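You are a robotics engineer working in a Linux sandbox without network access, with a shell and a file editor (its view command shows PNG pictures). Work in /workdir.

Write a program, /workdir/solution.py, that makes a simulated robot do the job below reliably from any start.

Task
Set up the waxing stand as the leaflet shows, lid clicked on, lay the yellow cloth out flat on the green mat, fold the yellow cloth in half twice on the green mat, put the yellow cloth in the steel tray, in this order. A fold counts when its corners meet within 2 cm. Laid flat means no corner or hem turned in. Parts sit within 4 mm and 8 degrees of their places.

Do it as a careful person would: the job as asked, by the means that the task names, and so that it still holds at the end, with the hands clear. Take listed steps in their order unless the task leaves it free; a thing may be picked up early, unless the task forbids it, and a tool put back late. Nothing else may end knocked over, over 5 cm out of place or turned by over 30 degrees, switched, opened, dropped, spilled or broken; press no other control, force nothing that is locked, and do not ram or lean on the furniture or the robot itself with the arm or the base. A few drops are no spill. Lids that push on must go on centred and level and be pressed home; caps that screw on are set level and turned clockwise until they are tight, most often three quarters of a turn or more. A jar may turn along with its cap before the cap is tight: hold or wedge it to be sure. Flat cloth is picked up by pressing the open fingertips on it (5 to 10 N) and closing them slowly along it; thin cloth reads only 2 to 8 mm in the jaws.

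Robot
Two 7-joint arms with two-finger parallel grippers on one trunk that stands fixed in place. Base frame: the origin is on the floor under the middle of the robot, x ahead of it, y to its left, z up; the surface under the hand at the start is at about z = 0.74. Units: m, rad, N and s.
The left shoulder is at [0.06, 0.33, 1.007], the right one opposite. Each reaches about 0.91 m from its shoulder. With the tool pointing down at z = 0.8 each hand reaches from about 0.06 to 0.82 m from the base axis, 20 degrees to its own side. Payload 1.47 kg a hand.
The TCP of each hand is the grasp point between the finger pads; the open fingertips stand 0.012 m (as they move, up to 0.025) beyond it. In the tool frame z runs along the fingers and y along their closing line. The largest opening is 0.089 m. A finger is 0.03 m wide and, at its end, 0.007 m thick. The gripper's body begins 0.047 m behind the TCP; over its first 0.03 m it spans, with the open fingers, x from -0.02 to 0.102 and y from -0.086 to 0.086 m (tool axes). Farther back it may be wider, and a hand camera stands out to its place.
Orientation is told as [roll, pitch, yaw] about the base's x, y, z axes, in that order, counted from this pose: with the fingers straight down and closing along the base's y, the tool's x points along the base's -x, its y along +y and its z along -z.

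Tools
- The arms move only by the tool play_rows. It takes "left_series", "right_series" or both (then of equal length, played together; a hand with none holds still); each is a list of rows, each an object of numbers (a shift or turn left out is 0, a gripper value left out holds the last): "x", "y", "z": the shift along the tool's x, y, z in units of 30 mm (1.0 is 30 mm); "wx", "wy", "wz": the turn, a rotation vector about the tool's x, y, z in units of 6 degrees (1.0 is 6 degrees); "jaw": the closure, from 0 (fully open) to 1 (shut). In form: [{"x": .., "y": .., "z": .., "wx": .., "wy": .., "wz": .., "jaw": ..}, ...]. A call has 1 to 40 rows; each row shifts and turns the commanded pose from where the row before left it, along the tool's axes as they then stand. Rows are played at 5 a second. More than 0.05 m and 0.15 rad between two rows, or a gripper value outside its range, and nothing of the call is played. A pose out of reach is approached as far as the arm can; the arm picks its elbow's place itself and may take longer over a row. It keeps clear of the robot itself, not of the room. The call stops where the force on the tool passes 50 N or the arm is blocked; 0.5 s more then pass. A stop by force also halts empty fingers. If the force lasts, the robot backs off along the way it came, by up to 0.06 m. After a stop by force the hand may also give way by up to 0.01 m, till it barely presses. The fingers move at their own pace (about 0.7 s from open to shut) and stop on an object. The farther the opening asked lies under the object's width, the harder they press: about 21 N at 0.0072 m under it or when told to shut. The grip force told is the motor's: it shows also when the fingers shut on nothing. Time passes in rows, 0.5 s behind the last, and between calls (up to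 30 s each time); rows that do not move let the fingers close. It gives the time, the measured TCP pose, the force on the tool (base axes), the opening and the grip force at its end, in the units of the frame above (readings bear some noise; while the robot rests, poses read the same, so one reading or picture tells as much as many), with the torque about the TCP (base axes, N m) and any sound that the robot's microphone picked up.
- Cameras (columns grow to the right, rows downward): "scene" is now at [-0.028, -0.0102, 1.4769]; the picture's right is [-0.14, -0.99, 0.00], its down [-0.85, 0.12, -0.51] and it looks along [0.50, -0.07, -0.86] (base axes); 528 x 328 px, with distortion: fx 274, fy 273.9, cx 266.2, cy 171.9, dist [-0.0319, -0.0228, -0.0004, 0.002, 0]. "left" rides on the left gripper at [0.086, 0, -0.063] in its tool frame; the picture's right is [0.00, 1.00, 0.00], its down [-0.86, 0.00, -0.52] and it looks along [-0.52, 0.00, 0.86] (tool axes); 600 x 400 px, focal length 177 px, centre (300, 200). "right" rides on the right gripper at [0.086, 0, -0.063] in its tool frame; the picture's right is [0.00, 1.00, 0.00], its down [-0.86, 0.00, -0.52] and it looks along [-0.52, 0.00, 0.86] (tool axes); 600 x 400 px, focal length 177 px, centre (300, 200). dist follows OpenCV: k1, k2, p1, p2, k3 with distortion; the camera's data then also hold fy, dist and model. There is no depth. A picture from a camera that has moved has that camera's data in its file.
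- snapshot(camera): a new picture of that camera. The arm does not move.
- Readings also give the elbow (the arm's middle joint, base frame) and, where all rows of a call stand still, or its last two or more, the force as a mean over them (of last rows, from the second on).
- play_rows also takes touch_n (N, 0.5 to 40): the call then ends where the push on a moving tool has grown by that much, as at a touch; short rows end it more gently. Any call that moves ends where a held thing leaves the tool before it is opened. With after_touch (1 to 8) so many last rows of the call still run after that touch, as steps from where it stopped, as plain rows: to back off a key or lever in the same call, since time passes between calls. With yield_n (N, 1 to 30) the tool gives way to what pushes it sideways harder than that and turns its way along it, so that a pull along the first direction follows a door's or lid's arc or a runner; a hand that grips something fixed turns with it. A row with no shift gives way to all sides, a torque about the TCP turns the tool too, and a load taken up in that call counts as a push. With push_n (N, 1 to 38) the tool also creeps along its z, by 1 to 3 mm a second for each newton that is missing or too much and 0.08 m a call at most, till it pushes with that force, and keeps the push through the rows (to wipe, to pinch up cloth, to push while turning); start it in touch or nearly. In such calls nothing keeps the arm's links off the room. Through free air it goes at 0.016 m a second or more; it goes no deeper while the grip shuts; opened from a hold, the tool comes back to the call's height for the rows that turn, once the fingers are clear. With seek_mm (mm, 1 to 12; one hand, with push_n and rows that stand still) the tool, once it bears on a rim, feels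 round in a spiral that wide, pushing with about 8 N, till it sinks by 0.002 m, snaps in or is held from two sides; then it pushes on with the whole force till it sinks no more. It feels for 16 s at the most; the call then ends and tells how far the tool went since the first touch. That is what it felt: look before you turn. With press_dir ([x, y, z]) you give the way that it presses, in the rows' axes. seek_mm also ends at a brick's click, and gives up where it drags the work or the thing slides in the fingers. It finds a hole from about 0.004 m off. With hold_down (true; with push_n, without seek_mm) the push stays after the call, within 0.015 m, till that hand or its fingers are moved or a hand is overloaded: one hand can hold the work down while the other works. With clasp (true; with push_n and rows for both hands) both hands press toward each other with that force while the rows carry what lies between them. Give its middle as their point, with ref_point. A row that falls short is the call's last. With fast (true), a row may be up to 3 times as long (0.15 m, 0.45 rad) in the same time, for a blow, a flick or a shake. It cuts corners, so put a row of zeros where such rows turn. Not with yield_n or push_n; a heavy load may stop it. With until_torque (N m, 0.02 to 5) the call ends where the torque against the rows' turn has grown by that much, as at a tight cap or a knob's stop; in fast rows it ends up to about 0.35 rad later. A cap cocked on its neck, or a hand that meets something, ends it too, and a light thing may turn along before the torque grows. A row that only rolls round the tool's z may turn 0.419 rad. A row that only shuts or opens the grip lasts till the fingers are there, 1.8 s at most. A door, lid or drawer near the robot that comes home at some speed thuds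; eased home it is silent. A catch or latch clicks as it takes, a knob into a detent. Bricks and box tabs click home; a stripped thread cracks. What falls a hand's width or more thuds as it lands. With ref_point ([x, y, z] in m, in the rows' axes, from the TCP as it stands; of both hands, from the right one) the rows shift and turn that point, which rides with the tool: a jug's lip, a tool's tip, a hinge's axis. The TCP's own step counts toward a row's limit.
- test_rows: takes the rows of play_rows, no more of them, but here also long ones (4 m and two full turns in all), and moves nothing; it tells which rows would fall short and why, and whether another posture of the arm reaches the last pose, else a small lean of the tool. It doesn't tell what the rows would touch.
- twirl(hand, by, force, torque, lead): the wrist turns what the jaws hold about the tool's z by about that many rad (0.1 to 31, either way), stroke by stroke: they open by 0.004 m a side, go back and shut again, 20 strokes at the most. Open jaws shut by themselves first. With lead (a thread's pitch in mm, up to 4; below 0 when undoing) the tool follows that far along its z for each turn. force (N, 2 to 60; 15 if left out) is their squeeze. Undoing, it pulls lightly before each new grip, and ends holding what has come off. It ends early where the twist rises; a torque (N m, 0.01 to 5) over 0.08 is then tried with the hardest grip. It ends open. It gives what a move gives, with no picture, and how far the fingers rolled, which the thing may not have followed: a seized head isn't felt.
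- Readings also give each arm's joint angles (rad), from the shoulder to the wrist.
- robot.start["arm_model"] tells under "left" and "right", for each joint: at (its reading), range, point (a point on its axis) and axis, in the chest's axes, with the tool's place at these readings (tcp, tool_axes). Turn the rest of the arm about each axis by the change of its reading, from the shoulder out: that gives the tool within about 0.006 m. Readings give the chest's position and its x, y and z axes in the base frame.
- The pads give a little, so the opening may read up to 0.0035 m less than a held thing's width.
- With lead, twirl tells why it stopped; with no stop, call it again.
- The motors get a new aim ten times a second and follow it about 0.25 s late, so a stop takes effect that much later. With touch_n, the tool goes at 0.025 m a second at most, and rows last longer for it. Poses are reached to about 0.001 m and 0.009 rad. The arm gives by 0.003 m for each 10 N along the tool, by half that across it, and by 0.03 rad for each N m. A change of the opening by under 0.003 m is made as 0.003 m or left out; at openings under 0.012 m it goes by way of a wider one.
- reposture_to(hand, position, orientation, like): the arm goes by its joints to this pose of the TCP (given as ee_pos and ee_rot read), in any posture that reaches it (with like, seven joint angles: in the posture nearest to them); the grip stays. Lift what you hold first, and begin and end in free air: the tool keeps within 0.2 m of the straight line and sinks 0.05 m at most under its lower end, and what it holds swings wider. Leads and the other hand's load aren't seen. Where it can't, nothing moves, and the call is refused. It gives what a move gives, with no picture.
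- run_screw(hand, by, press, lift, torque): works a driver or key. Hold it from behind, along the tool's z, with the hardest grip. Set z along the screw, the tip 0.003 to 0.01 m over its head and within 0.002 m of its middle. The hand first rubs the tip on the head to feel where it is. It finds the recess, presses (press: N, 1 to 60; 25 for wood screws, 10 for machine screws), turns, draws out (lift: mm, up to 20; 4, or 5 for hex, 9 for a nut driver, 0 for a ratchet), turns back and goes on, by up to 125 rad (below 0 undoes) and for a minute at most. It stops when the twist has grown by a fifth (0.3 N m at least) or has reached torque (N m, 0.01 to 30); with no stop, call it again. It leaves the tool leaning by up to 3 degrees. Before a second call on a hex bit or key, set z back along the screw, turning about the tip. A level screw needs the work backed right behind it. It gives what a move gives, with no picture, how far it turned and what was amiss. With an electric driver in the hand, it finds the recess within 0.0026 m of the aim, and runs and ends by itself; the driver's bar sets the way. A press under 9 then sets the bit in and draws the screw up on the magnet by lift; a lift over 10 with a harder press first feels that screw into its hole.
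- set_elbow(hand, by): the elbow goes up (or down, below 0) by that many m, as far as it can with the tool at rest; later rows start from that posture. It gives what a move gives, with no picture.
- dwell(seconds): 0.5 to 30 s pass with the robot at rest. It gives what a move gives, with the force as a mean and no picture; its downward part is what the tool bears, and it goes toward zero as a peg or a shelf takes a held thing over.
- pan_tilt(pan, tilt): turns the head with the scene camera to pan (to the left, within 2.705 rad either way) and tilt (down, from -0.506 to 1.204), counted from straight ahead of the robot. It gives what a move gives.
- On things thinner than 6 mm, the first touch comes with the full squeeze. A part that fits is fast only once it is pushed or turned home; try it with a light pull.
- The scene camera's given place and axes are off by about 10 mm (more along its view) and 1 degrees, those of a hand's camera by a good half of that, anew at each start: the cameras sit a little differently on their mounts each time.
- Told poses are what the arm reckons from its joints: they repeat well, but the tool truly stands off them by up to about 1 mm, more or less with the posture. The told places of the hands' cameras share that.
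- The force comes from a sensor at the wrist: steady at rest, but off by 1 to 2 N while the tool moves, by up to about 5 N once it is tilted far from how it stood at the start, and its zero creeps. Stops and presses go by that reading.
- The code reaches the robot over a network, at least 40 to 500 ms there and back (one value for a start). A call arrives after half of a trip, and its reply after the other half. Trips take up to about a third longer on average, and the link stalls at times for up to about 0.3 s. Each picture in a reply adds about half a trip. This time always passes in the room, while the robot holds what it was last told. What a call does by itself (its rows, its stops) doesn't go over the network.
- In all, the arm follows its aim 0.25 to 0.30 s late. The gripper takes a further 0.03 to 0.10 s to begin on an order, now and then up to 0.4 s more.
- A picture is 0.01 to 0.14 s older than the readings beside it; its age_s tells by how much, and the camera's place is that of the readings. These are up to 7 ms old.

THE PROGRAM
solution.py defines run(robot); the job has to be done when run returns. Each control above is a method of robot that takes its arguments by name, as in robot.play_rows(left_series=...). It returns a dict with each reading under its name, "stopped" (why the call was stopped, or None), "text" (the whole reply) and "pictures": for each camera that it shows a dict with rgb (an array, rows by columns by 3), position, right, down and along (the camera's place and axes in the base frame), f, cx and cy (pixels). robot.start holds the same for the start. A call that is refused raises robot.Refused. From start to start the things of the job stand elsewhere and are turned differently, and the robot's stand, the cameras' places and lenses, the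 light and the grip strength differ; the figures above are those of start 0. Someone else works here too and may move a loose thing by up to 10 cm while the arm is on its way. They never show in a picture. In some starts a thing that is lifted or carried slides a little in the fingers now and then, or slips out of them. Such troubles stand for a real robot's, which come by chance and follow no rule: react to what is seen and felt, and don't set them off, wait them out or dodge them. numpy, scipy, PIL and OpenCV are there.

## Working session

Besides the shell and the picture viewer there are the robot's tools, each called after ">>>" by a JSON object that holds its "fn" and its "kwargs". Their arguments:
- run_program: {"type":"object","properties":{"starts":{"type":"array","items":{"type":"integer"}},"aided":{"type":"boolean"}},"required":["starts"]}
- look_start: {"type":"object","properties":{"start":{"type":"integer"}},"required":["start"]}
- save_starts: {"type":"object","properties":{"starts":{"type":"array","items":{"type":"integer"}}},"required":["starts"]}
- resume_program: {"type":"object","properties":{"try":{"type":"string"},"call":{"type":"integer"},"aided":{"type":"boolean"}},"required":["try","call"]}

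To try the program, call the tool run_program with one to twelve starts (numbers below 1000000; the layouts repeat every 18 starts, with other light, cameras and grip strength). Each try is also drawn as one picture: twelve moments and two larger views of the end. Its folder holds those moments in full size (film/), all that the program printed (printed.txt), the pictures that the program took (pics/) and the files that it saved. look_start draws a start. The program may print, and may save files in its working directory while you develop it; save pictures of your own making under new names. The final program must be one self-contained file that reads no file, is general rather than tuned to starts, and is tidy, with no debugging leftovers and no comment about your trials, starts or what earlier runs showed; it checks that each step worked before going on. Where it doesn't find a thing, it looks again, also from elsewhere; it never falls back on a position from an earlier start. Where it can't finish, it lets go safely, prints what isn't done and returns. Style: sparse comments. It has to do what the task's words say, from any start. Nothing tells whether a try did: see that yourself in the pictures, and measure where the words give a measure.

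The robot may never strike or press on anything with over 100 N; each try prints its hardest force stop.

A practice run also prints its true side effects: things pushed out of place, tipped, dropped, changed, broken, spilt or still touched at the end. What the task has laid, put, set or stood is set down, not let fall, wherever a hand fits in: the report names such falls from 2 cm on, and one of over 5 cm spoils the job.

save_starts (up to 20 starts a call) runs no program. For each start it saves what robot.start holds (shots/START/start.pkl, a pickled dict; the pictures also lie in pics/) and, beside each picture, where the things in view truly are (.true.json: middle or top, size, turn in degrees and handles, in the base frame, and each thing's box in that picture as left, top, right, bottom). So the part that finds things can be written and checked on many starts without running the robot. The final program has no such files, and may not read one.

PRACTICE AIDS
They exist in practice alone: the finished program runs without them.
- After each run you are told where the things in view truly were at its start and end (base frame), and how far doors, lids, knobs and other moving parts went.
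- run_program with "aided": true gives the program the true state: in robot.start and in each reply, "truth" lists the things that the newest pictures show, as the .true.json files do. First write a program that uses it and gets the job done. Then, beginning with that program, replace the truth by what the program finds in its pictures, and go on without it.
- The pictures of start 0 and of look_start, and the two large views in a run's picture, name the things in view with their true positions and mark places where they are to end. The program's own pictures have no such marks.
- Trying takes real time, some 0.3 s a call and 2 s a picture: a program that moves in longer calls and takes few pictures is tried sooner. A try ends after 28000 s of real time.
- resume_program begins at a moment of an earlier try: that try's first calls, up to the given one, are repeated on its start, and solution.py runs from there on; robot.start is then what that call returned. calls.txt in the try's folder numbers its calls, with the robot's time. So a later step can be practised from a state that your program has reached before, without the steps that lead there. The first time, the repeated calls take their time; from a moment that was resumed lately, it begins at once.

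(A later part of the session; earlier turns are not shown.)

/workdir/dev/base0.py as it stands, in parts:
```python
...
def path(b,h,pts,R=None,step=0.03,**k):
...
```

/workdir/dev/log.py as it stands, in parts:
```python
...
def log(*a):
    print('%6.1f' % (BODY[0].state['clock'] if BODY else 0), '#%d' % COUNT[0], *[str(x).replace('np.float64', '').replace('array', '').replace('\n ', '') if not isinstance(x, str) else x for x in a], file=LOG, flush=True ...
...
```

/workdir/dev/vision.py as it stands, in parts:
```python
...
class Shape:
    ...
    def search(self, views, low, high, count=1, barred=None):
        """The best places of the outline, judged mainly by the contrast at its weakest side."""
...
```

View /workdir/v/m.png

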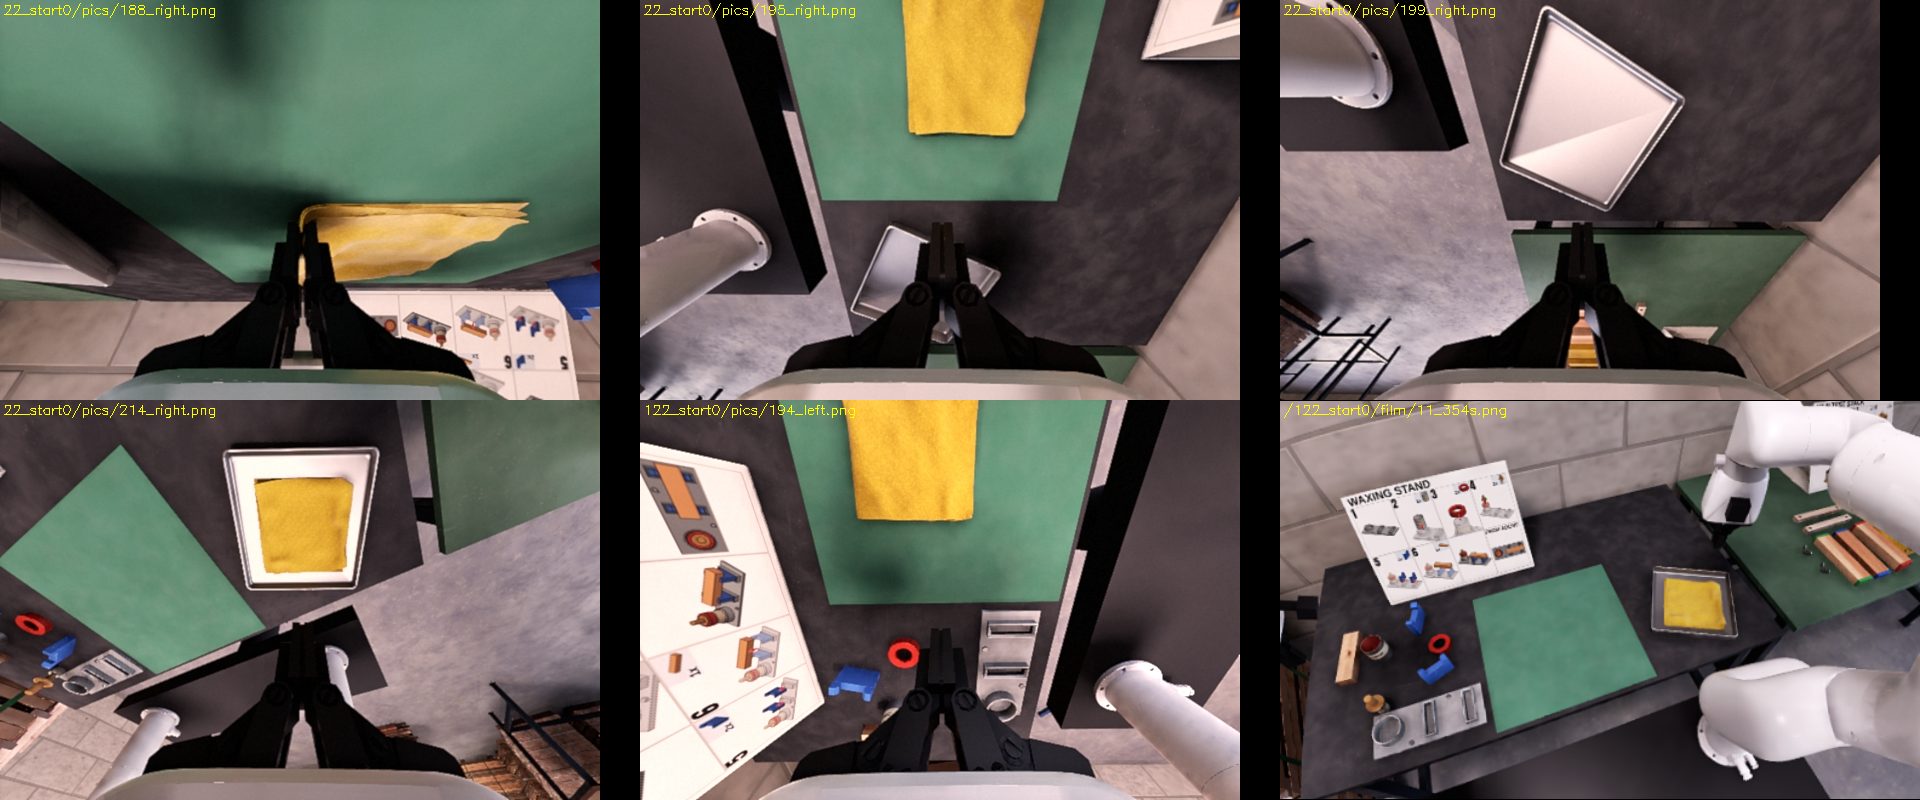

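```bash
cd /workdir && cat > f4.py <<'E'
import glob,numpy as np,re,sys
for f in sorted(glob.glob(f'runs/{sys.argv[1]}*_start*/log.txt')):
    L=open(f).read().split('\n')
    for i,l in enumerate(L):
        if re.search(r'#\d+ stow ',l):
          try:
            pre=[x for x in L[:i] if 'TRUE' in x and '[[' in x][-1]
            post=[x for x in L[i:i+25] if 'TRUE' in x and '[[' in x]
            w=[x.split('lifted')[1] for x in L[i:i+25] if 'lifted' in x]
            tray=[x for x in L[i:i+25] if 'STAGE tray' in x]
            if not tray or len(post)<2: continue
            C=[np.array(eval(re.search(r'\[\[.*?\]\]',x).group(0))) for x in (pre,post[0],post[-1])]
            if np.ptp(C[0],axis=0).max()>0.025: continue
            tr=[x for x in L[:i] if re.search(r'#\d+ tray ',x)][-1]
            yaw=float(re.search(r'\[(.*?)\]',tr).group(1).split()[2])
            R=np.array([[np.cos(yaw),np.sin(yaw),0],[-np.sin(yaw),np.cos(yaw),0],[0,0,1]])
            C[2]=C[2]@R.T
            o=np.argsort(-C[0][:,2]+0.00001*C[0][:,1])
            def s(c):
                c=(c-np.r_[c.mean(0)[:2],0.743])*1000
                return ''.join('(%3d,%3d,%2d)'%tuple(np.rint(v)) for v in c[o])+' %2d'%max(np.linalg.norm(a-b) for a in c for b in c)
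            print(f[5:17],w[0],'%3d'%np.degrees(yaw),' | '.join(s(c) for c in C))
          except IndexError: pass
E
python3 f4.py 115; python3 f4.py 12
```

```text
115_start1/l  [0.0032]  21 (  0,  6, 3)(  2,  5, 2)( -5,-12, 1)(  3,  1, 1) 18 | ( -1,  5, 3)(  0,  6, 2)( -4,-12, 1)(  4,  2, 1) 19 | ( -1, -1, 6)( -1,  1, 5)( -1, -1, 2)(  2,  0, 3)  4
115_start17/  [0.0027]  17 ( -7,  6, 2)(  5,-10, 1)( 10, -1, 1)( -9,  6, 1) 22 | ( -6,  3, 2)(  5, -9, 1)( 10,  0, 1)( -9,  6, 1) 20 | ( -5,  1, 3)(  4, -8, 2)(  8,  2, 3)( -8,  5, 2) 17
115_start8/l  [0.0027]  17 (  1,  7,16)(  6,  1, 2)( -3, -9, 1)( -4,  3, 1) 22 | (  2,  4,15)(  5,  1, 2)( -4, -9, 1)( -5,  3, 1) 20 | ( -1,  3,12)(  7, -7, 4)( -3, -3, 1)( -3,  6, 3) 15
115_start9/l  [0.0031]  -9 ( -1,  5, 6)( -5,  5, 4)(  3,-10, 1)(  4, -1, 1) 17 | ( -1,  4, 6)( -5,  6, 4)(  2,-11, 0)(  4,  2, 1) 18 | ( -4, -8,10)( -2,  3, 7)(  2, -1, 2)(  4,  6, 3) 18
120_start129  [0.0029]   6 ( -1,  0, 5)( -2,  3, 2)(  1, -6, 1)(  1,  2, 1)  9 | ( -1,  1, 5)( -2,  3, 2)(  1, -6, 1)(  1,  3, 1)  9 | (  0,  0, 7)( -2, -1, 3)(  1,  0, 2)(  0,  1, 3)  5
120_start136  [0.0027]   0 (  0,  1, 4)( -2,  5, 3)(  0, -8, 1)(  2,  2, 1) 13 | ( -1,  0, 4)( -2,  6, 3)( -1, -8, 1)(  3,  4, 1) 14 | ( -1, -4, 6)( -1,  5, 5)( -1, -3, 2)(  3,  3, 3)  9
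120_start138  [0.0032]  35 (  0,  0, 4)( -4,  4, 3)(  2,  3, 2)(  2, -7, 1) 12 | (  0,  2, 3)( -3,  5, 2)(  2,  3, 1)(  2, -9, 1) 14 | (  0, -7, 5)( -1,  4, 5)(  2,  4, 4)(  0, -2, 2) 10
120_start141  [0.0024]  -9 ( -2, -1, 2)(  2, -6, 1)( -3,  4, 1)(  5,  4, 1) 11 | ( -2, -6, 3)(  1, -6, 1)( -2,  5, 1)(  4,  6, 1) 13 | (  0,-10, 5)( -1, -1, 2)(  0,  6, 2)(  1,  5, 2) 15
121_start144  [0.0035] -24 (  3,  2, 3)(  1,  5, 2)(  1, -7, 1)( -7,  0, 1) 12 | (  4,  4, 2)(  1,  5, 1)(  1, -8, 1)( -6,  0, 1) 13 | (  2, -1, 5)(  1,  2, 4)(  1, -1, 2)( -4,  1, 2)  7
121_start145  [0.0032]  21 (  0,  0, 4)( -3,  3, 3)(  2,  3, 3)(  1, -5, 1)  9 | (  0, -2, 4)( -3,  3, 3)(  2,  4, 3)(  1, -4, 1)  8 | (  1,  0, 6)( -2,  2, 5)(  1,  2, 4)(  0, -4, 2)  7
121_start146  [0.0036]  17 (  5,  2, 4)( -1, -6, 1)(  3,  2, 1)( -7,  4, 1) 11 | (  6,  1, 3)( -1, -9, 1)(  2,  3, 1)( -6,  7, 1) 16 | ( 10, -4, 5)( -4, -4, 2)( -1,  3, 2)( -5,  6, 2) 17
121_start147  [0.0021]   6 (  3, -2, 7)( -3,  5, 3)( -3,  4, 2)(  3, -7, 1) 12 | (  2, -2, 7)( -2,  7, 2)( -1,  6, 1)(  1,-11, 1) 17 | ( -3,-10, 8)(  0,  7, 3)(  0,  9, 2)(  2, -5, 2) 19
121_start148  [0.003]  -4 ( -3,  3, 5)(  6, -1, 2)(  3, -8, 1)( -6,  5, 1) 15 | ( -5,  1, 5)(  7,  1, 2)(  4, -7, 1)( -6,  5, 1) 15 | ( -8, -2, 6)(  6,  1, 4)(  9,  2, 3)( -8, -1, 2) 17
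121_start155  [0.0032]  24 (  6,  3, 4)( -2, -1, 2)( -4,  5, 2)(  0, -8, 1) 12 | (  6,  5, 2)( -1,  0, 1)( -4,  5, 1)( -2,-11, 1) 17 | (  9,  2, 4)( -3,  1, 2)( -1,  4, 3)( -6, -7, 2) 17
121_start159  [0.0032]  -9 (  4,  4,12)( -4,  3, 6)( -1, -2, 3)(  1, -6, 1) 15 | (  4,  2,11)( -2,  4, 6)(  0,  2, 3)( -2, -9, 1) 16 | (  1, -8,11)(  0,  3,10)(  1,  3, 5)( -1,  2, 2) 13
121_start161  [0.0027]  15 ( -3, -2, 3)(  0, -8, 1)(  8,  5, 1)( -6,  6, 1) 14 | ( -2, -4, 3)(  0, -7, 1)(  8,  5, 1)( -5,  5, 1) 14 | ( -1, -4, 5)(  0,  0, 2)(  5,  2, 2)( -4,  2, 2)  8
122_start0/l  [0.0032] -27 (  4,  3, 9)(  1,  3, 5)( -2, -6, 1)( -5,  1, 1) 13 | (  4,  1, 9)(  3,  6, 5)( -2, -8, 1)( -4,  1, 1) 15 | ( -3,-13,12)(  5,  5, 7)(  1,  2, 2)( -2,  5, 2) 20
```

```bash
cd /workdir && nproc; python3 - <<'E'
import glob,os,json,re
for d in ('runs/121_start157','runs/122_start15','runs/120_start126'):
    fs=sorted(glob.glob(d+'/pics/*.json'),key=os.path.getmtime)
    t0=os.path.getmtime(fs[0])
    print(d,[(os.path.basename(f)[:3],round((os.path.getmtime(f)-t0)/60,1)) for f in fs[::8]])
E
for d in runs/121_start* runs/122_start*; do echo $d $(date -r $d/log.txt +%H:%M) $(tail -1 $d/calls.txt | cut -d' ' -f2); done
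```

```text
2
runs/121_start157 [('371', 0.0), ('114', 0.0), ('250', 0.0), ('065', 0.0), ('442', 0.0), ('088', 0.0), ('188', 0.0), ('212', 0.0), ('177', 0.0), ('141', 0.0), ('268', 0.0)]
runs/122_start15 [('233', 0.0), ('287', 0.0), ('197', 0.0), ('270', 0.0), ('000', 0.0)]
runs/120_start126 [('229', 0.0), ('137', 0.0), ('441', 0.0), ('126', 0.0), ('111', 0.0), ('123', 0.0), ('451', 0.0), ('090', 0.0), ('155', 0.0), ('019', 0.0), ('245', 0.0), ('366', 0.0)]
runs/121_start144 09:36 662.6
runs/121_start145 09:37 727.7
runs/121_start146 09:36 712.9
runs/121_start147 09:32 678.1
runs/121_start148 09:39 723.8
runs/121_start150 09:39 694.9
runs/121_start152 09:15 357.6
runs/121_start153 09:58 1020.2
runs/121_start155 09:38 707.3
runs/121_start157 09:54 1060.1
runs/121_start159 09:54 986.3
runs/121_start161 09:33 598.8
runs/122_start0 10:27 353.7
runs/122_start11 10:32 448.0
runs/122_start13 10:26 363.6
runs/122_start15 10:40 556.9
runs/122_start152 10:12 250.0
runs/122_start17 10:28 384.9
runs/122_start27 10:28 415.3
runs/122_start31 10:29 457.9
runs/122_start35 10:26 412.9
runs/122_start45 10:29 424.3
runs/122_start49 10:29 430.1
runs/122_start9 10:32 419.8
```

```bash
cd /workdir; wc -l dev/*.py; cat dev/motion.py
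```

```text
    77 dev/base0.py
    21 dev/cal29.py
     6 dev/cam.py
   802 dev/cloth.py
   452 dev/cloth_v1.py
   736 dev/cloth_v10.py
   785 dev/cloth_v11.py
   791 dev/cloth_v12.py
   808 dev/cloth_v13.py
   765 dev/cloth_v14.py
   785 dev/cloth_v15.py
   883 dev/cloth_v16.py
   775 dev/cloth_v17.py
   792 dev/cloth_v18.py
   521 dev/cloth_v2.py
   548 dev/cloth_v3.py
   553 dev/cloth_v4.py
   637 dev/cloth_v5.py
   656 dev/cloth_v6.py
   686 dev/cloth_v7.py
   731 dev/cloth_v8.py
   709 dev/cloth_v9.py
   121 dev/dbg.py
    13 dev/lay.py
   109 dev/log.py
    33 dev/main.py
   234 dev/motion.py
    16 dev/off.py
    11 dev/run_a.py
    10 dev/run_all.py
     6 dev/run_cloth.py
    24 dev/run_exp.py
    10 dev/run_flat.py
    74 dev/run_pass.py
    23 dev/run_spread.py
     7 dev/run_stand.py
    11 dev/run_t.py
    20 dev/run_tail.py
     6 dev/run_var.py
     6 dev/run_x.py
   205 dev/site.py
   192 dev/site_v1.py
   384 dev/stand.py
   314 dev/stand_v1.py
   371 dev/stand_v2.py
    17 dev/sum.py
    38 dev/t_cal.py
    21 dev/t_over.py
    22 dev/t_parts.py
    17 dev/t_tray.py
   232 dev/vision.py
 16066 total
import copy

import numpy as np
import cv2
from scipy import ndimage
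from scipy.optimize import least_squares
from scipy.spatial.transform import Rotation

HANDS = ('left', 'right')
SIDE = {'left': 1, 'right': -1}
SHOULDER = {h: np.array([0.06, 0.33 * s, 1.007]) for h, s in SIDE.items()}
FINGERS_DOWN = np.diag([-1.0, 1.0, -1.0])
OPENING = 0.089
ARM_SPAN = 0.63
UP = np.array([0.0, 0.0, 1.0])


class Trouble(Exception):
    """The job can't go on."""


class Mishap(Trouble):
    """A step went wrong, but may be tried again."""


def rotvec(v):
    return Rotation.from_rotvec(v).as_matrix()


def heading(a):
    return np.array([np.cos(a), np.sin(a)])


def bearing(v):
    return float(np.arctan2(v[1], v[0]))


def wrap(a, period=2 * np.pi):
    return (a + period / 2) % period - period / 2


def unit(v):
    return np.asarray(v, float) / max(np.linalg.norm(v), 1e-9)


def at(xy, z):
    return np.array([xy[0], xy[1], z], float)


def jaw_for(width):
    return float(np.clip(1 - width / OPENING, 0, 1))


def fingertip(width):
    """How far the fingertips stand beyond the TCP."""
    return 0.012 + 0.013 * np.sqrt(max(0.0, 1 - (width / OPENING) ** 2))


def hand_boxes(width):
    """The gripper as boxes in the tool frame, each by two opposite corners; the first six are in its camera's view."""
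    pad, tip = width / 2, fingertip(width)
    half = np.array([[(-0.015, pad, tip - 0.04), (0.015, pad + 0.008, tip)],
                     [(-0.016, pad, tip - 0.065), (0.016, pad + 0.021, tip - 0.038)],
                     [(-0.02, pad * 0.8, -0.06), (0.02, 0.052 + 0.4 * width, tip - 0.056)]])
    rest = [[(-0.04, -0.056, -0.3), (0.04, 0.056, -0.045)], [(0.03, -0.025, -0.1), (0.115, 0.025, -0.052)],
            [(-0.06, -0.03, -0.12), (0, 0.03, -0.075)]]
    return np.sort(np.concatenate([half, half * [1, -1, 1], rest]), axis=1)


def box_corners(box):
    return np.array(np.meshgrid(*box.T)).reshape(3, -1).T


def hand_points(pose, width):
    """Points along the edges of the gripper's boxes."""
    points = []
    for box in hand_boxes(width):
        corners = box_corners(box)
        for i, j in zip(*np.nonzero(np.triu((corners[:, None] != corners).sum(-1) == 1))):
            points += list(np.linspace(corners[i], corners[j], 2 + int(np.linalg.norm(corners[i] - corners[j]) / 0.03)))
    return np.unique(points, axis=0) @ pose.R.T + pose.p


def clearance(pose, width, points):
    """The least distance of the gripper from a cloud of points."""
    local = ((points - pose.p) @ pose.R)[:, None]
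    boxes = hand_boxes(width)
    outside = np.maximum(boxes[:, 0] - local, local - boxes[:, 1])
    return float(np.min(np.linalg.norm(np.maximum(outside, 0), axis=-1) + np.minimum(outside.max(-1), 0)))


class Pose:
    """Place of the TCP, yaw (not wrapped) and lean: the way the fingers point off the plumb line, in rad."""

    def __init__(self, p, yaw, lean=(0.0, 0.0)):
        self.p, self.yaw, self.lean = np.array(p, float), float(yaw), np.array(lean, float)

    @property
    def R(self):
        return rotvec([self.lean[1], -self.lean[0], 0]) @ rotvec([0, 0, self.yaw]) @ FINGERS_DOWN

    @staticmethod
    def of(p, R, near):
        z = R[:, 2]
        lean = unit(z[:2]) * np.arccos(np.clip(-z[2], -1, 1))
        flat = rotvec([-lean[1], lean[0], 0]) @ R @ FINGERS_DOWN
        return Pose(p, near + wrap(bearing(flat[:2, 0]) - near), lean)

    def shifted(self, d):
        return Pose(self.p + d, self.yaw, self.lean)

    def raised(self, z):
        return Pose(at(self.p, z), self.yaw, self.lean)

    def toward(self, other, t):
        return Pose(self.p + t * (other.p - self.p), self.yaw + t * (other.yaw - self.yaw),
                    self.lean + t * (other.lean - self.lean))


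def azimuth(hand, p):
    return bearing(np.asarray(p)[:2] - SHOULDER[hand][:2])


def stretch(hand, pose):
    """Distance from shoulder to wrist that the pose takes."""
    z = pose.R[:, 2]
    a = pose.p - 0.247 * z - SHOULDER[hand]
    along = a @ z
    return float(np.hypot(along, np.linalg.norm(a - along * z) - 0.076))


def wrist_room(hand, p, yaw):
    """How far the last joint stays from its ends, in rad."""
    return np.pi - 0.09 - abs(SIDE[hand] * (yaw - azimuth(hand, p)) - np.pi)


def reaching(hand, p, yaw, way=None, most=0.9):
    """The pose at p that leans no more than the reach needs."""
    way = heading(azimuth(hand, p)) if way is None else way
    for lean in np.arange(0, most + 0.01, 0.02):
        pose = Pose(p, yaw, lean * way)
        if stretch(hand, pose) <= ARM_SPAN:
            break
    return pose


class Body:
    """Moves the arms and keeps the newest readings."""

    def __init__(self, robot):
        self.robot = robot
        self.state = dict(robot.start)
        self.aim = {h: self.pose(h) for h in HANDS}
        self.snaps = 0

    def call(self, name, **args):
        try:
            reply = getattr(self.robot, name)(**args)
        except self.robot.Refused as refusal:
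            raise Mishap(f'{name} was refused: {refusal}') from refusal
        self.state.update({k: v for k, v in reply.items() if k != 'pictures'})
        self.snaps += any(line.startswith('heard') and ('snap' in line or 'click' in line)
                          for line in reply['text'].splitlines())
        return reply

    def pose(self, hand):
        p = np.array(self.state[hand + '_ee_pos'])
        R = Rotation.from_euler('xyz', self.state[hand + '_ee_rot']).as_matrix() @ FINGERS_DOWN
        near = azimuth(hand, p) + SIDE[hand] * (self.state[hand + '_joint angles'][6] + np.pi)
        return Pose.of(p, R, near)

    def width(self, hand):
        return self.state[hand + '_gripper_width']

    def force(self, hand):
        return np.array(self.state[hand + '_force'])

    def load(self, hand):
        return np.array([self.state[hand + '_force'], self.state[hand + '_torque']])

    @staticmethod
    def rows_through(poses):
        rows = []
        for a, b in zip(poses, poses[1:]):
            shift = a.R.T @ (b.p - a.p) / 0.03
            turn = Rotation.from_matrix(a.R.T @ b.R).as_rotvec() / np.radians(6)
            rows.append(dict(zip(('x', 'y', 'z', 'wx', 'wy', 'wz'), map(float, (*shift, *turn)))))
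        return rows

    def steps(self, routes, step):
        tracks = {h: [self.aim[h]] for h in routes}
        for leg in zip(*routes.values()):
            legs = {h: (tracks[h][-1], b) for h, b in zip(routes, leg)}
            n = max(max(np.linalg.norm(b.p - a.p) / step,
                        np.hypot(b.yaw - a.yaw, np.linalg.norm(b.lean - a.lean)) / 0.135)
                    for a, b in legs.values())
            n = max(1, int(np.ceil(n - 1e-6)))
            for h, (a, b) in legs.items():
                tracks[h] += [a.toward(b, (i + 1) / n) for i in range(n)]
        return tracks

    def follow(self, routes, step=0.045, jaw=None, rest=0, **options):
        """Takes the hands through their lists of poses; tells whether they got to the end."""
        tracks = self.steps(routes, step)
        for track in tracks.values():
            track += [track[-1]] * rest
        count = len(next(iter(tracks.values()))) - 1
        for i in range(0, count, 40):
            series = {}
            for h, track in tracks.items():
                rows = series[h + '_series'] = self.rows_through(track[i:i + 41])
                closure = jaw.get(h) if isinstance(jaw, dict) else jaw
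                if closure is not None:
                    rows[0]['jaw'] = float(closure)
            reply = self.call('play_rows', **series, **options)
            arrived = not reply['stopped']
            for h, track in tracks.items():
                goal, now = track[min(i + 40, count)], self.pose(h)
                near = np.linalg.norm(now.p - goal.p) < 0.004 and np.linalg.norm(now.R - goal.R) < 0.06
                self.aim[h] = goal if near and not reply['stopped'] else now
                arrived = arrived and near
            if not arrived:
                return False
        return True

    def go(self, hand, *poses, **options):
        return self.follow({hand: poses}, **options)

    def grip(self, hands, closures, **options):
        rows = [{'jaw': float(c)} for c in closures]
        reply = self.call('play_rows', **{h + '_series': rows for h in hands}, **options)
        if 'push_n' in options:
            self.aim.update({h: self.pose(h) for h in hands})
        return reply
```

```bash
cd /workdir; cat dev/vision.py dev/site.py
```

```text
TABLE = 0.74
MAT_TOP = 0.743
MAT_SIDE = 0.39


def turned(points, yaw):
    points = np.asarray(points, float)
    R = rotvec([0, 0, yaw])
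    return points @ R.T if points.shape[-1] == 3 else points @ R[:2, :2].T


def placed(points, place):
    """Points of a model that stands at place: x, y and yaw."""
    points = turned(points, place[2])
    points[..., :2] += place[:2]
    return points


def level(xy, z):
    xy = np.asarray(xy, float)
    return np.concatenate([xy, np.full(xy.shape[:-1] + (1,), z)], -1)


def rectangle(length, width):
    return np.array([[1, -1], [1, 1], [-1, 1], [-1, -1]]) * [length / 2, width / 2]


def circle(radius, n=24):
    return radius * heading(np.arange(n) * 2 * np.pi / n).T


def along_outline(corners, spacing, margin=0.0):
    """Points on the sides of a polygon, and the way of the side at each."""
    points, ways = [], []
    for a, b in zip(corners, np.roll(corners, -1, 0)):
        length = np.linalg.norm(b - a)
        n = max(1, int((length - 2 * margin) / spacing))
        for s in margin + (np.arange(n) + 0.5) / n * (length - 2 * margin):
            points.append(a + s * unit(b - a))
            ways.append(unit(b - a))
    return np.array(points), np.array(ways)


def sample(image, px):
    return ndimage.map_coordinates(image, [px[..., 1], px[..., 0]], order=1, mode='nearest')


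class View:
    """A picture with its camera; mount is the camera's turn and shift from where it is told to be."""

    def __init__(self, picture, mount=np.zeros(6)):
        self.rgb = np.asarray(picture['rgb'], np.float32)
        self.told = np.array(picture['position']), np.array([picture[k] for k in ('right', 'down', 'along')])
        self.focal = np.array([picture['f'], picture.get('fy', picture['f'])])
        self.centre = np.array([picture['cx'], picture['cy']]) - 0.5
        self.dist = np.array(picture.get('dist', np.zeros(5)), float)
        self.clear = np.ones(self.rgb.shape[:2], np.uint8)
        self.set_mount(mount)

    def set_mount(self, mount):
        position, axes = self.told
        self.position, self.axes = position + mount[3:] @ axes, rotvec(mount[:3]) @ axes

    def distort(self, u):
        k1, k2, p1, p2, k3 = self.dist
        x, y = u[..., 0], u[..., 1]
        r = np.minimum(x * x + y * y, 2.0)
        scale = 1 + r * (k1 + r * (k2 + r * k3))
        return np.stack([x * scale + 2 * p1 * x * y + p2 * (r + 2 * x * x),
                         y * scale + 2 * p2 * x * y + p1 * (r + 2 * y * y)], -1)

    def project(self, points):
        c = (np.asarray(points) - self.position) @ self.axes.T
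        return self.distort(c[..., :2] / np.maximum(c[..., 2:], 1e-3)) * self.focal + self.centre

    def rays(self, px):
        seen = (np.asarray(px, float) - self.centre) / self.focal
        u = seen.copy()
        for _ in range(8 if self.dist.any() else 0):
            u += seen - self.distort(u)
        return level(u, 1.0) @ self.axes

    def on_level(self, px, z):
        rays = self.rays(px)
        return self.position[:2] + rays[..., :2] * (z - self.position[2]) / np.minimum(rays[..., 2:], -1e-3)

    def shows(self, px):
        rows, columns = self.clear.shape
        i = np.rint(np.clip(px, -1, 1e4)).astype(int)
        inside = (i[..., 0] > 0) & (i[..., 0] < columns - 1) & (i[..., 1] > 0) & (i[..., 1] < rows - 1)
        return inside & (self.clear[np.clip(i[..., 1], 0, rows - 1), np.clip(i[..., 0], 0, columns - 1)] > 0)

    def hide(self, points, margin=3):
        points = points[(points - self.position) @ self.axes[2] > 0.01]
        if len(points):
            hull = cv2.convexHull(np.rint(self.project(points)).astype(np.int32))
            cv2.fillConvexPoly(self.clear, hull, 0)
            cv2.polylines(self.clear, [hull], True, 0, 2 * margin)

    def edges(self, image, points, ways, reach, least=2.5):
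        """Where the image falls most steeply across each piece of an outline that runs anticlockwise from above."""
        px = self.project(points)
        way = self.project(points + 0.001 * ways) - px
        normal = way[:, ::-1] * [-1, 1] / np.linalg.norm(way, axis=1, keepdims=True)
        offsets = np.arange(-reach - 1, reach + 1.1, 0.5)
        lines = px[:, None] + offsets[:, None] * normal[:, None]
        fall = -ndimage.gaussian_filter1d(sample(image, lines), 1.6, axis=1, order=1, mode='nearest') * 2
        best = np.clip(fall.argmax(1), 1, len(offsets) - 2)
        a, b, c = (fall[np.arange(len(px)), best + k] for k in (-1, 0, 1))
        shift = offsets[best] + 0.25 * np.clip((a - c) / np.minimum(a - 2 * b + c, -1e-9), -2, 2)
        found = px + shift[:, None] * normal
        good = (b > least) & (np.abs(shift) < reach) & self.shows(found + 3 * normal) & self.shows(found - 3 * normal)
        return good, found, normal

    def tone(self, name, linear=False):
        """How much each pixel has of a colour. On the log scale shade matters little; the linear keeps edges true."""
        r, g, b = np.moveaxis(self.rgb if linear else np.log(self.rgb + 12), -1, 0)
        return {'bright': lambda: r,
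                'dark': lambda: -g,
                'pale': lambda: b,
                'green': lambda: g - r,
                'warm': lambda: r - b,
                'blue': lambda: b - r,
                'red': lambda: r - g - np.abs(g - b),
                'yellow': lambda: np.minimum(r, g) - b,
                'orange': lambda: np.minimum(r - b, 2.5 * (g - b))}[name]()


class Plan:
    """A grid over a part of the table, on which pictures are laid out as seen from straight above."""

    def __init__(self, low, high, cell):
        self.cell = cell
        self.xy = np.stack(np.meshgrid(*(np.arange(a, b, cell) for a, b in zip(low, high)), indexing='ij'), -1)

    def of(self, view, image, z):
        px = view.project(level(self.xy, z)).astype(np.float32)
        laid = cv2.remap(image, px[..., 0], px[..., 1], cv2.INTER_LINEAR)
        return np.where(view.shows(px), laid, np.nan)


class Shape:
    """The outline of a thing's top, and the colour in which it stands out."""

    def __init__(self, outline, z, tone, least, solid_from=None, cell=0.002, sides=range(4), yaws=None, rim=False):
        self.outline, self.z, self.tone, self.least, self.cell, self.sides = outline, z, tone, least, cell, sides
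        self.edge = 'dark' if rim else tone
        self.cues = [(tone, (1, 0, -1))] + [('dark', (0.5, -1, 0.5))] * rim
        self.radius = np.linalg.norm(outline, axis=1).max()
        self.round = len(outline) > 4
        self.yaws = [0.0] if self.round else np.arange(*(yaws or (0, np.pi)), 2 * cell / self.radius)
        self.levels = [z] if solid_from is None else [solid_from, (solid_from + z) / 2, z]
        self.points, self.ways = along_outline(level(outline, z), min(0.005, self.radius / 20), 0 if self.round else 0.002)
        self.outward = self.ways[:, 1::-1] * [1, -1]
        self.side = np.rint(np.arctan2(self.outward[:, 1], self.outward[:, 0]) / (np.pi / 2)).astype(int) % 4

    def lifted(self, rise):
        shape = copy.copy(self)
        shape.z, shape.points, shape.levels = self.z + rise, self.points + rise * UP, [z + rise for z in self.levels]
        return shape

    def near(self, views, place, within):
        """The outline's place if it is found close to the given one."""
        starts = self.search(views, place[:2] - within - self.cell, place[:2] + within + self.cell)
        for start, least in [(start, 0.55) for start in starts] + [(place, 0.8)]:
            found, share = self.fit(views, start)
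            if share > least:
                return found
        return None

    def laid_out(self, views, plan, tone):
        laid = np.array([np.min([plan.of(v, v.tone(tone), z) for z in self.levels], 0) for v in views])
        seen = np.isfinite(laid).sum(0)
        nearest = ndimage.distance_transform_edt(seen == 0, return_distances=False, return_indices=True)
        image = np.nansum(laid, 0) / np.maximum(seen, 1)
        return cv2.GaussianBlur((image[tuple(nearest)] if seen.any() else image).astype(np.float32), (0, 0), 0.7)

    def search(self, views, low, high, count=1, barred=None):
        """The best places of the outline, judged mainly by the contrast at its weakest side."""
        cell, half = self.cell, int(self.radius / self.cell) + 4
        plan = Plan(np.subtract(low, half * cell), np.add(high, half * cell), cell)
        cues = [(self.laid_out(views, plan, tone), weights) for tone, weights in self.cues]
        best, turn = np.full(plan.xy.shape[:2], -9.0), np.zeros(plan.xy.shape[:2])
        for yaw in self.yaws:
            scores = np.zeros((len(self.sides),) + best.shape)
            for score, side in zip(scores, self.sides):
                for image, weights in cues:
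                    kernel = np.zeros((2 * half + 1,) * 2, np.float32)
                    for offset, weight in zip((-1.8, 0, 1.8), weights):
                        points = (self.points[:, :2] + offset * cell * self.outward)[self.side == side]
                        cells = np.rint(turned(points, yaw) / cell).astype(int) + half
                        np.add.at(kernel, tuple(cells.T), weight / len(points))
                    score += cv2.filter2D(image, -1, kernel)
            score = 0.8 * scores.min(0) + 0.2 * scores.mean(0)
            turn[score > best] = yaw
            best = np.maximum(best, score)
        best[np.any((plan.xy < low) | (plan.xy > high), -1)] = -9
        if barred:
            best[barred(plan.xy)] = -9
        found = []
        while len(found) < count and best.max() > self.least:
            i = np.unravel_index(best.argmax(), best.shape)
            found.append(np.r_[plan.xy[i], turn[i]])
            self.last = best[i]
            best[np.linalg.norm(plan.xy - plan.xy[i], axis=-1) < 0.035] = -9
        return found

    def sightings(self, view, place, reach, all_sides=False):
        """Edge points for the sides that face away from the camera: only they are true outlines."""
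        points = placed(self.points, place)
        good, found, normal = view.edges(view.tone(self.edge, linear=True), points, turned(self.ways, place[2]), reach)
        away = np.sum(turned(self.outward, place[2]) * (view.position - points)[:, :2], 1) < 0.004
        away = (away | all_sides) & view.shows(view.project(points))
        good &= away
        return self.points[good], found[good], normal[good], away.sum()

    @staticmethod
    def misfit(views, sightings, place):
        return np.concatenate([np.sum((v.project(placed(points, place)) - found) * normal, 1)
                               for v, (points, found, normal, _) in zip(views, sightings)])

    def fit(self, views, place, reaches=(7, 3, 2)):
        """Refines a place on the edges in the pictures; gives it and the share of the outline that bears it out."""
        for reach in reaches:
            seen, start = [self.sightings(v, place, reach) for v in views], np.array(place, float)
            result = least_squares(lambda p: np.r_[self.misfit(views, seen, p), (p - start) * [50, 50, 2]], start,
                                   loss='cauchy', f_scale=reach / 4, x_scale=[0.002, 0.002, 0.03])
            place = result.x
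        shown = max(sum(s[3] for s in seen), 0.25 * len(self.points))
        return place, np.sum(np.abs(result.fun[:-3]) < 1.5) / shown


MAT = Shape(rectangle(MAT_SIDE, MAT_SIDE), MAT_TOP, 'green', 0.15, cell=0.007, yaws=(-0.8, 0.8))
PLATE = Shape(rectangle(0.25, 0.1), 0.748, 'bright', 0.3, cell=0.004)
LEAFLET = Shape(rectangle(0.03, 0.42), 0.745, 'bright', 0.4, cell=0.005, sides=(1, 2, 3), yaws=(-0.7, 0.7))
TRAY = Shape(rectangle(0.218, 0.218), 0.765, 'pale', 0.11, cell=0.003, yaws=(-np.pi / 4, np.pi / 4))
TRAY.cues = [('pale', (-0.5, 1, -0.5))]
CAMERA = np.array([0.086, 0, -0.063])
PARK_JOINTS = [-0.3, -0.3, 0.0, 2.3, 0.0, 1.1, -0.85]


def prism(outline, place, low, high):
    points = along_outline(outline, 0.008)[0]
    heights = np.linspace(low, high, int((high - low) / 0.012) + 2)
    return placed(np.concatenate([level(points, z) for z in heights]), place)


def strain(hand, pose):
    """What a pose costs the arm; infinite out of reach."""
    span = stretch(hand, pose)
    if not 0.135 < span < ARM_SPAN or wrist_room(hand, pose.p, pose.yaw) < 0.12:
        return np.inf
    return 40 * max(0, 0.19 - span) + 20 * max(0, span - 0.6) + 2.5 * np.linalg.norm(pose.lean)


def own_yaw(hand, p, yaw):
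    """The same yaw, counted as the hand's last joint can take it."""
    middle = azimuth(hand, p) + SIDE[hand] * np.pi
    return middle + wrap(yaw - middle)


def drawn_in(hand, pose):
    while stretch(hand, pose) > ARM_SPAN:
        pose = pose.shifted(at(-0.005 * heading(azimuth(hand, pose.p)), 0))
    return pose


class Site:
    """What is known of the table, and moves that keep clear of it."""

    def __init__(self, body):
        self.body = body
        self.mounts = {}
        self.obstacles = {}
        self.mat = self.leaflet = None

    def cloud(self, but=()):
        return np.concatenate([[[0, 0, 0]]] + [c for name, c in self.obstacles.items() if name not in but])

    def room(self, pose, width, cloud):
        corners = np.concatenate([box_corners(box) for box in hand_boxes(width)[[1, 2, 4, 5, 6, 7, 8]]])
        near = cloud[np.linalg.norm(cloud - pose.p + 0.1 * pose.R[:, 2], axis=1) < 0.25]
        above = np.min(corners @ pose.R[2]) + pose.p[2] - TABLE
        return min(above, clearance(pose, width, near)) if len(near) else above

    def other_hand(self, hand):
        other = HANDS[hand == 'left']
        pose = self.body.aim[other]
        wrist = pose.p - 0.27 * pose.R[:, 2]
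        arm = np.linspace(wrist, self.body.state[other + '_elbow'], 8)[:, None] + 0.06 * np.r_[np.eye(3), -np.eye(3)]
        return np.r_[hand_points(pose, self.body.width(other)), arm.reshape(-1, 3)]

    def route(self, hand, goal, floor, width, but=()):
        """The lowest clear way up, across and down."""
        here, cloud = self.body.aim[hand], np.r_[self.cloud(but), self.other_hand(hand)]
        options = []
        for rise in np.arange(0, 0.2, 0.03):
            a, b = (drawn_in(hand, p.raised(max(p.p[2], floor + rise))) for p in (here, goal))
            for share in (0.5, 0.0, 1.0):
                middle = a.toward(b, share)
                middle = drawn_in(hand, Pose((a.p + b.p) / 2, middle.yaw, middle.lean))
                poses = [p.toward(q, t) for p, q in ((a, middle), (middle, b)) for t in np.linspace(0, 1, 7)]
                room = min(self.room(p, width, cloud) for p in poses)
                sound = all(stretch(hand, p) > 0.135 and wrist_room(hand, p.p, p.yaw) > 0 for p in poses)
                options.append((min(room, 0.02) - (not sound), -len(options), [a, middle, b, goal]))
                if options[-1][0] >= 0.02:
                    return options[-1][2]
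        return max(options)[2]

    def table_end(self, hand):
        """How far the table goes on to that side of the shoulder; tall things may stand beyond it."""
        return 0.1 if self.mat is None else SIDE[hand] * (self.mat[1] - SHOULDER[hand][1]) + 0.6

    def berth(self, hand):
        return Pose([0.35, SIDE[hand] * min(0.42, 0.2 + self.table_end(hand)), 1.06], 2.6 * SIDE[hand])

    def tuck(self, hand, most=0.07):
        elbow = np.array(self.body.state[hand + '_elbow'])[:2] - SHOULDER[hand][:2]
        if abs(elbow @ heading(azimuth(hand, self.body.aim[hand].p) + np.pi / 2)) > most:
            self.body.call('set_elbow', hand=hand, by=0.2)

    def unwind(self, hand):
        """Takes an empty arm whose wrist has flipped over back to its usual posture."""
        body, pose = self.body, self.berth(hand)
        if body.state[hand + '_joint angles'][5] < 0:
            log('STAGE unwind', hand, np.round(body.state[hand + '_joint angles'], 2))
            body.go(hand, drawn_in(hand, body.aim[hand].raised(pose.p[2])))
            body.call('reposture_to', hand=hand, position=pose.p.tolist(), like=PARK_JOINTS,
                      orientation=[0.0, 0.0, pose.yaw])
            body.aim[hand] = body.pose(hand)

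    def travel(self, hand, goal, floor=0.86, jaw=None, but=(), step=0.045):
        """Takes the hand to the goal; where there is little room for the elbow, in short legs."""
        body = self.body
        width = body.width(hand) if jaw is None else max(body.width(hand), OPENING * (1 - jaw))
        self.tuck(hand)
        track = body.steps({hand: self.route(hand, goal, floor, width, but)}, step)[hand][1:]
        while self.table_end(hand) < 0.19 and len(track) > 9:
            if not body.go(hand, *track[:6], jaw=jaw):
                return False
            self.tuck(hand, 0.04)
            del track[:6]
        arrived = body.go(hand, *track, jaw=jaw, rest=2)
        self.tuck(hand)
        return arrived

    def park(self, *hands):
        for hand in hands:
            self.travel(hand, self.berth(hand), floor=0.95)

    def look(self, camera):
        view = View(self.body.call('snapshot', camera=camera)['pictures'][camera], self.mounts.get(camera, np.zeros(6)))
        if camera in HANDS:
            pose = self.body.pose(camera)
            for box in [*hand_boxes(self.body.width(camera))[:6], np.array([(-0.03, -0.056, -0.056), (0.032, 0.056, -0.045)])]:
                view.hide(box_corners(box) @ pose.R.T + pose.p)
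        return view

    def viewpoint(self, hand, point, yaw=None, lean=None, behind=0.0):
        """A pose that brings the hand's camera to the point or as near to it as may be."""
        cloud, way = np.r_[self.cloud(), self.other_hand(hand)], heading(azimuth(hand, point))
        wish = self.body.aim[hand].yaw if yaw is None else own_yaw(hand, point, yaw)
        options = []
        for turn in np.arange(-3, 3.1, 0.25):
            for tilt in [0 * way, 0.2 * way, 0.4 * way] if lean is None else [lean]:
                for back in (0, 0.02, 0.05, 0.1, 0.15, 0.2, 0.3, -0.05, -0.1):
                    pose = Pose(point, wish + turn, tilt)
                    pose = pose.shifted(at(-back * way, 0) - pose.R @ (CAMERA - [behind, 0, 0]))
                    cost = strain(hand, pose) + 25 * abs(back) + abs(turn) * (0.3 if yaw is None else 4)
                    options.append((cost, len(options), pose))
        for cost, _, pose in sorted(options):
            if np.isfinite(cost) and self.room(pose, OPENING, cloud) > 0.02:
                return pose
        raise Mishap('found no place to look from')

    def look_from(self, hand, point, yaw=None, lean=None, jaw=None, behind=0.0):
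        self.unwind(hand)
        self.travel(hand, self.viewpoint(hand, point, yaw, lean, behind), jaw=jaw)
        return self.look(hand)

    def find_mat(self):
        self.body.follow({h: [self.body.aim[h].raised(max(1.03, self.body.aim[h].p[2]))] for h in HANDS}, jaw=1)
        self.park(*HANDS)
        for head in (None, (0, 1.0), (0.4, 0.9), (-0.4, 0.9), (0, 0.7)):
            if head:
                self.body.call('pan_tilt', pan=head[0], tilt=head[1])
            view = self.look('scene')
            for place in MAT.search([view], (0.25, -0.5), (0.85, 0.5)):
                self.mat, share = MAT.fit([view], place)
                if share > 0.4:
                    return
        raise Trouble('the green mat is not to be seen')

    def calibrate(self, camera, views):
        """Finds how a camera really sits, from the mat's edges in its pictures."""
        x = np.r_[np.zeros(6), self.mat]
        doubt = np.r_[[0.02] * 3, [0.01] * 3, [0.02, 0.02, 0.05] if camera in HANDS else [1e-5] * 3]

        def misfit(y, seen):
            for view in views:
                view.set_mount(y[:6])
            return np.r_[MAT.misfit(views, seen, y[6:]), (y - np.r_[np.zeros(6), self.mat]) / doubt]

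        for reach in (25, 8, 3, 2):
            seen = [MAT.sightings(view, x[6:], reach, all_sides=True) for view in views]
            x = least_squares(misfit, x, loss='cauchy', f_scale=reach / 6, x_scale=doubt, args=(seen,)).x
            off = misfit(x, seen)[:-9]
        if np.sum(np.abs(off) < 1) < 100 * len(views):
            return False
        self.mounts[camera], self.mat = x[:6], x[6:]
        return True

    def study_mat(self, hand):
        side, views = SIDE[hand], []
        for attempt in range(2):
            for ahead, aside, height, yaw, lean in ((0.05, 0.2, 0.28, 3.1, 0), (0.05, -0.05, 0.2, 3.1, 0),
                                                    (-0.1, -0.1, 0.25, 1.6, 0), (0.0, -0.05, 0.25, 1.6, 0.4),
                                                    (-0.1, 0.1, 0.3, 0.3, 0)):
                point = at(self.mat[:2] + [ahead, side * aside], TABLE + height + 0.03 * attempt)
                views.append(self.look_from(hand, point, side * yaw, np.array([0, -side * lean]), jaw=1))
            if self.calibrate(hand, views):
                return views
        raise Trouble(f'the {hand} camera does not show the mat clearly')

    def note_leaflet(self, views):
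        for place in LEAFLET.search(views, self.mat[:2] + [0.1, -0.3], self.mat[:2] + [0.45, 0.7]):
            across, up = np.meshgrid(np.linspace(-0.22, 0.22, 23), np.linspace(0, 1, 18))
            sheet = np.stack([0.193 * up - 0.018, across, TABLE + 0.268 * up], -1).reshape(-1, 3)
            self.leaflet, self.obstacles['leaflet'] = place, placed(sheet, place)

    def behind_leaflet(self, xy):
        if self.leaflet is None:
            return np.zeros(xy.shape[:-1], bool)
        ahead, aside = np.moveaxis(turned(xy - self.leaflet[:2], -self.leaflet[2]), -1, 0)
        return (ahead > -0.02) & (np.abs(aside) < 0.21 + 0.2 * ahead)
```

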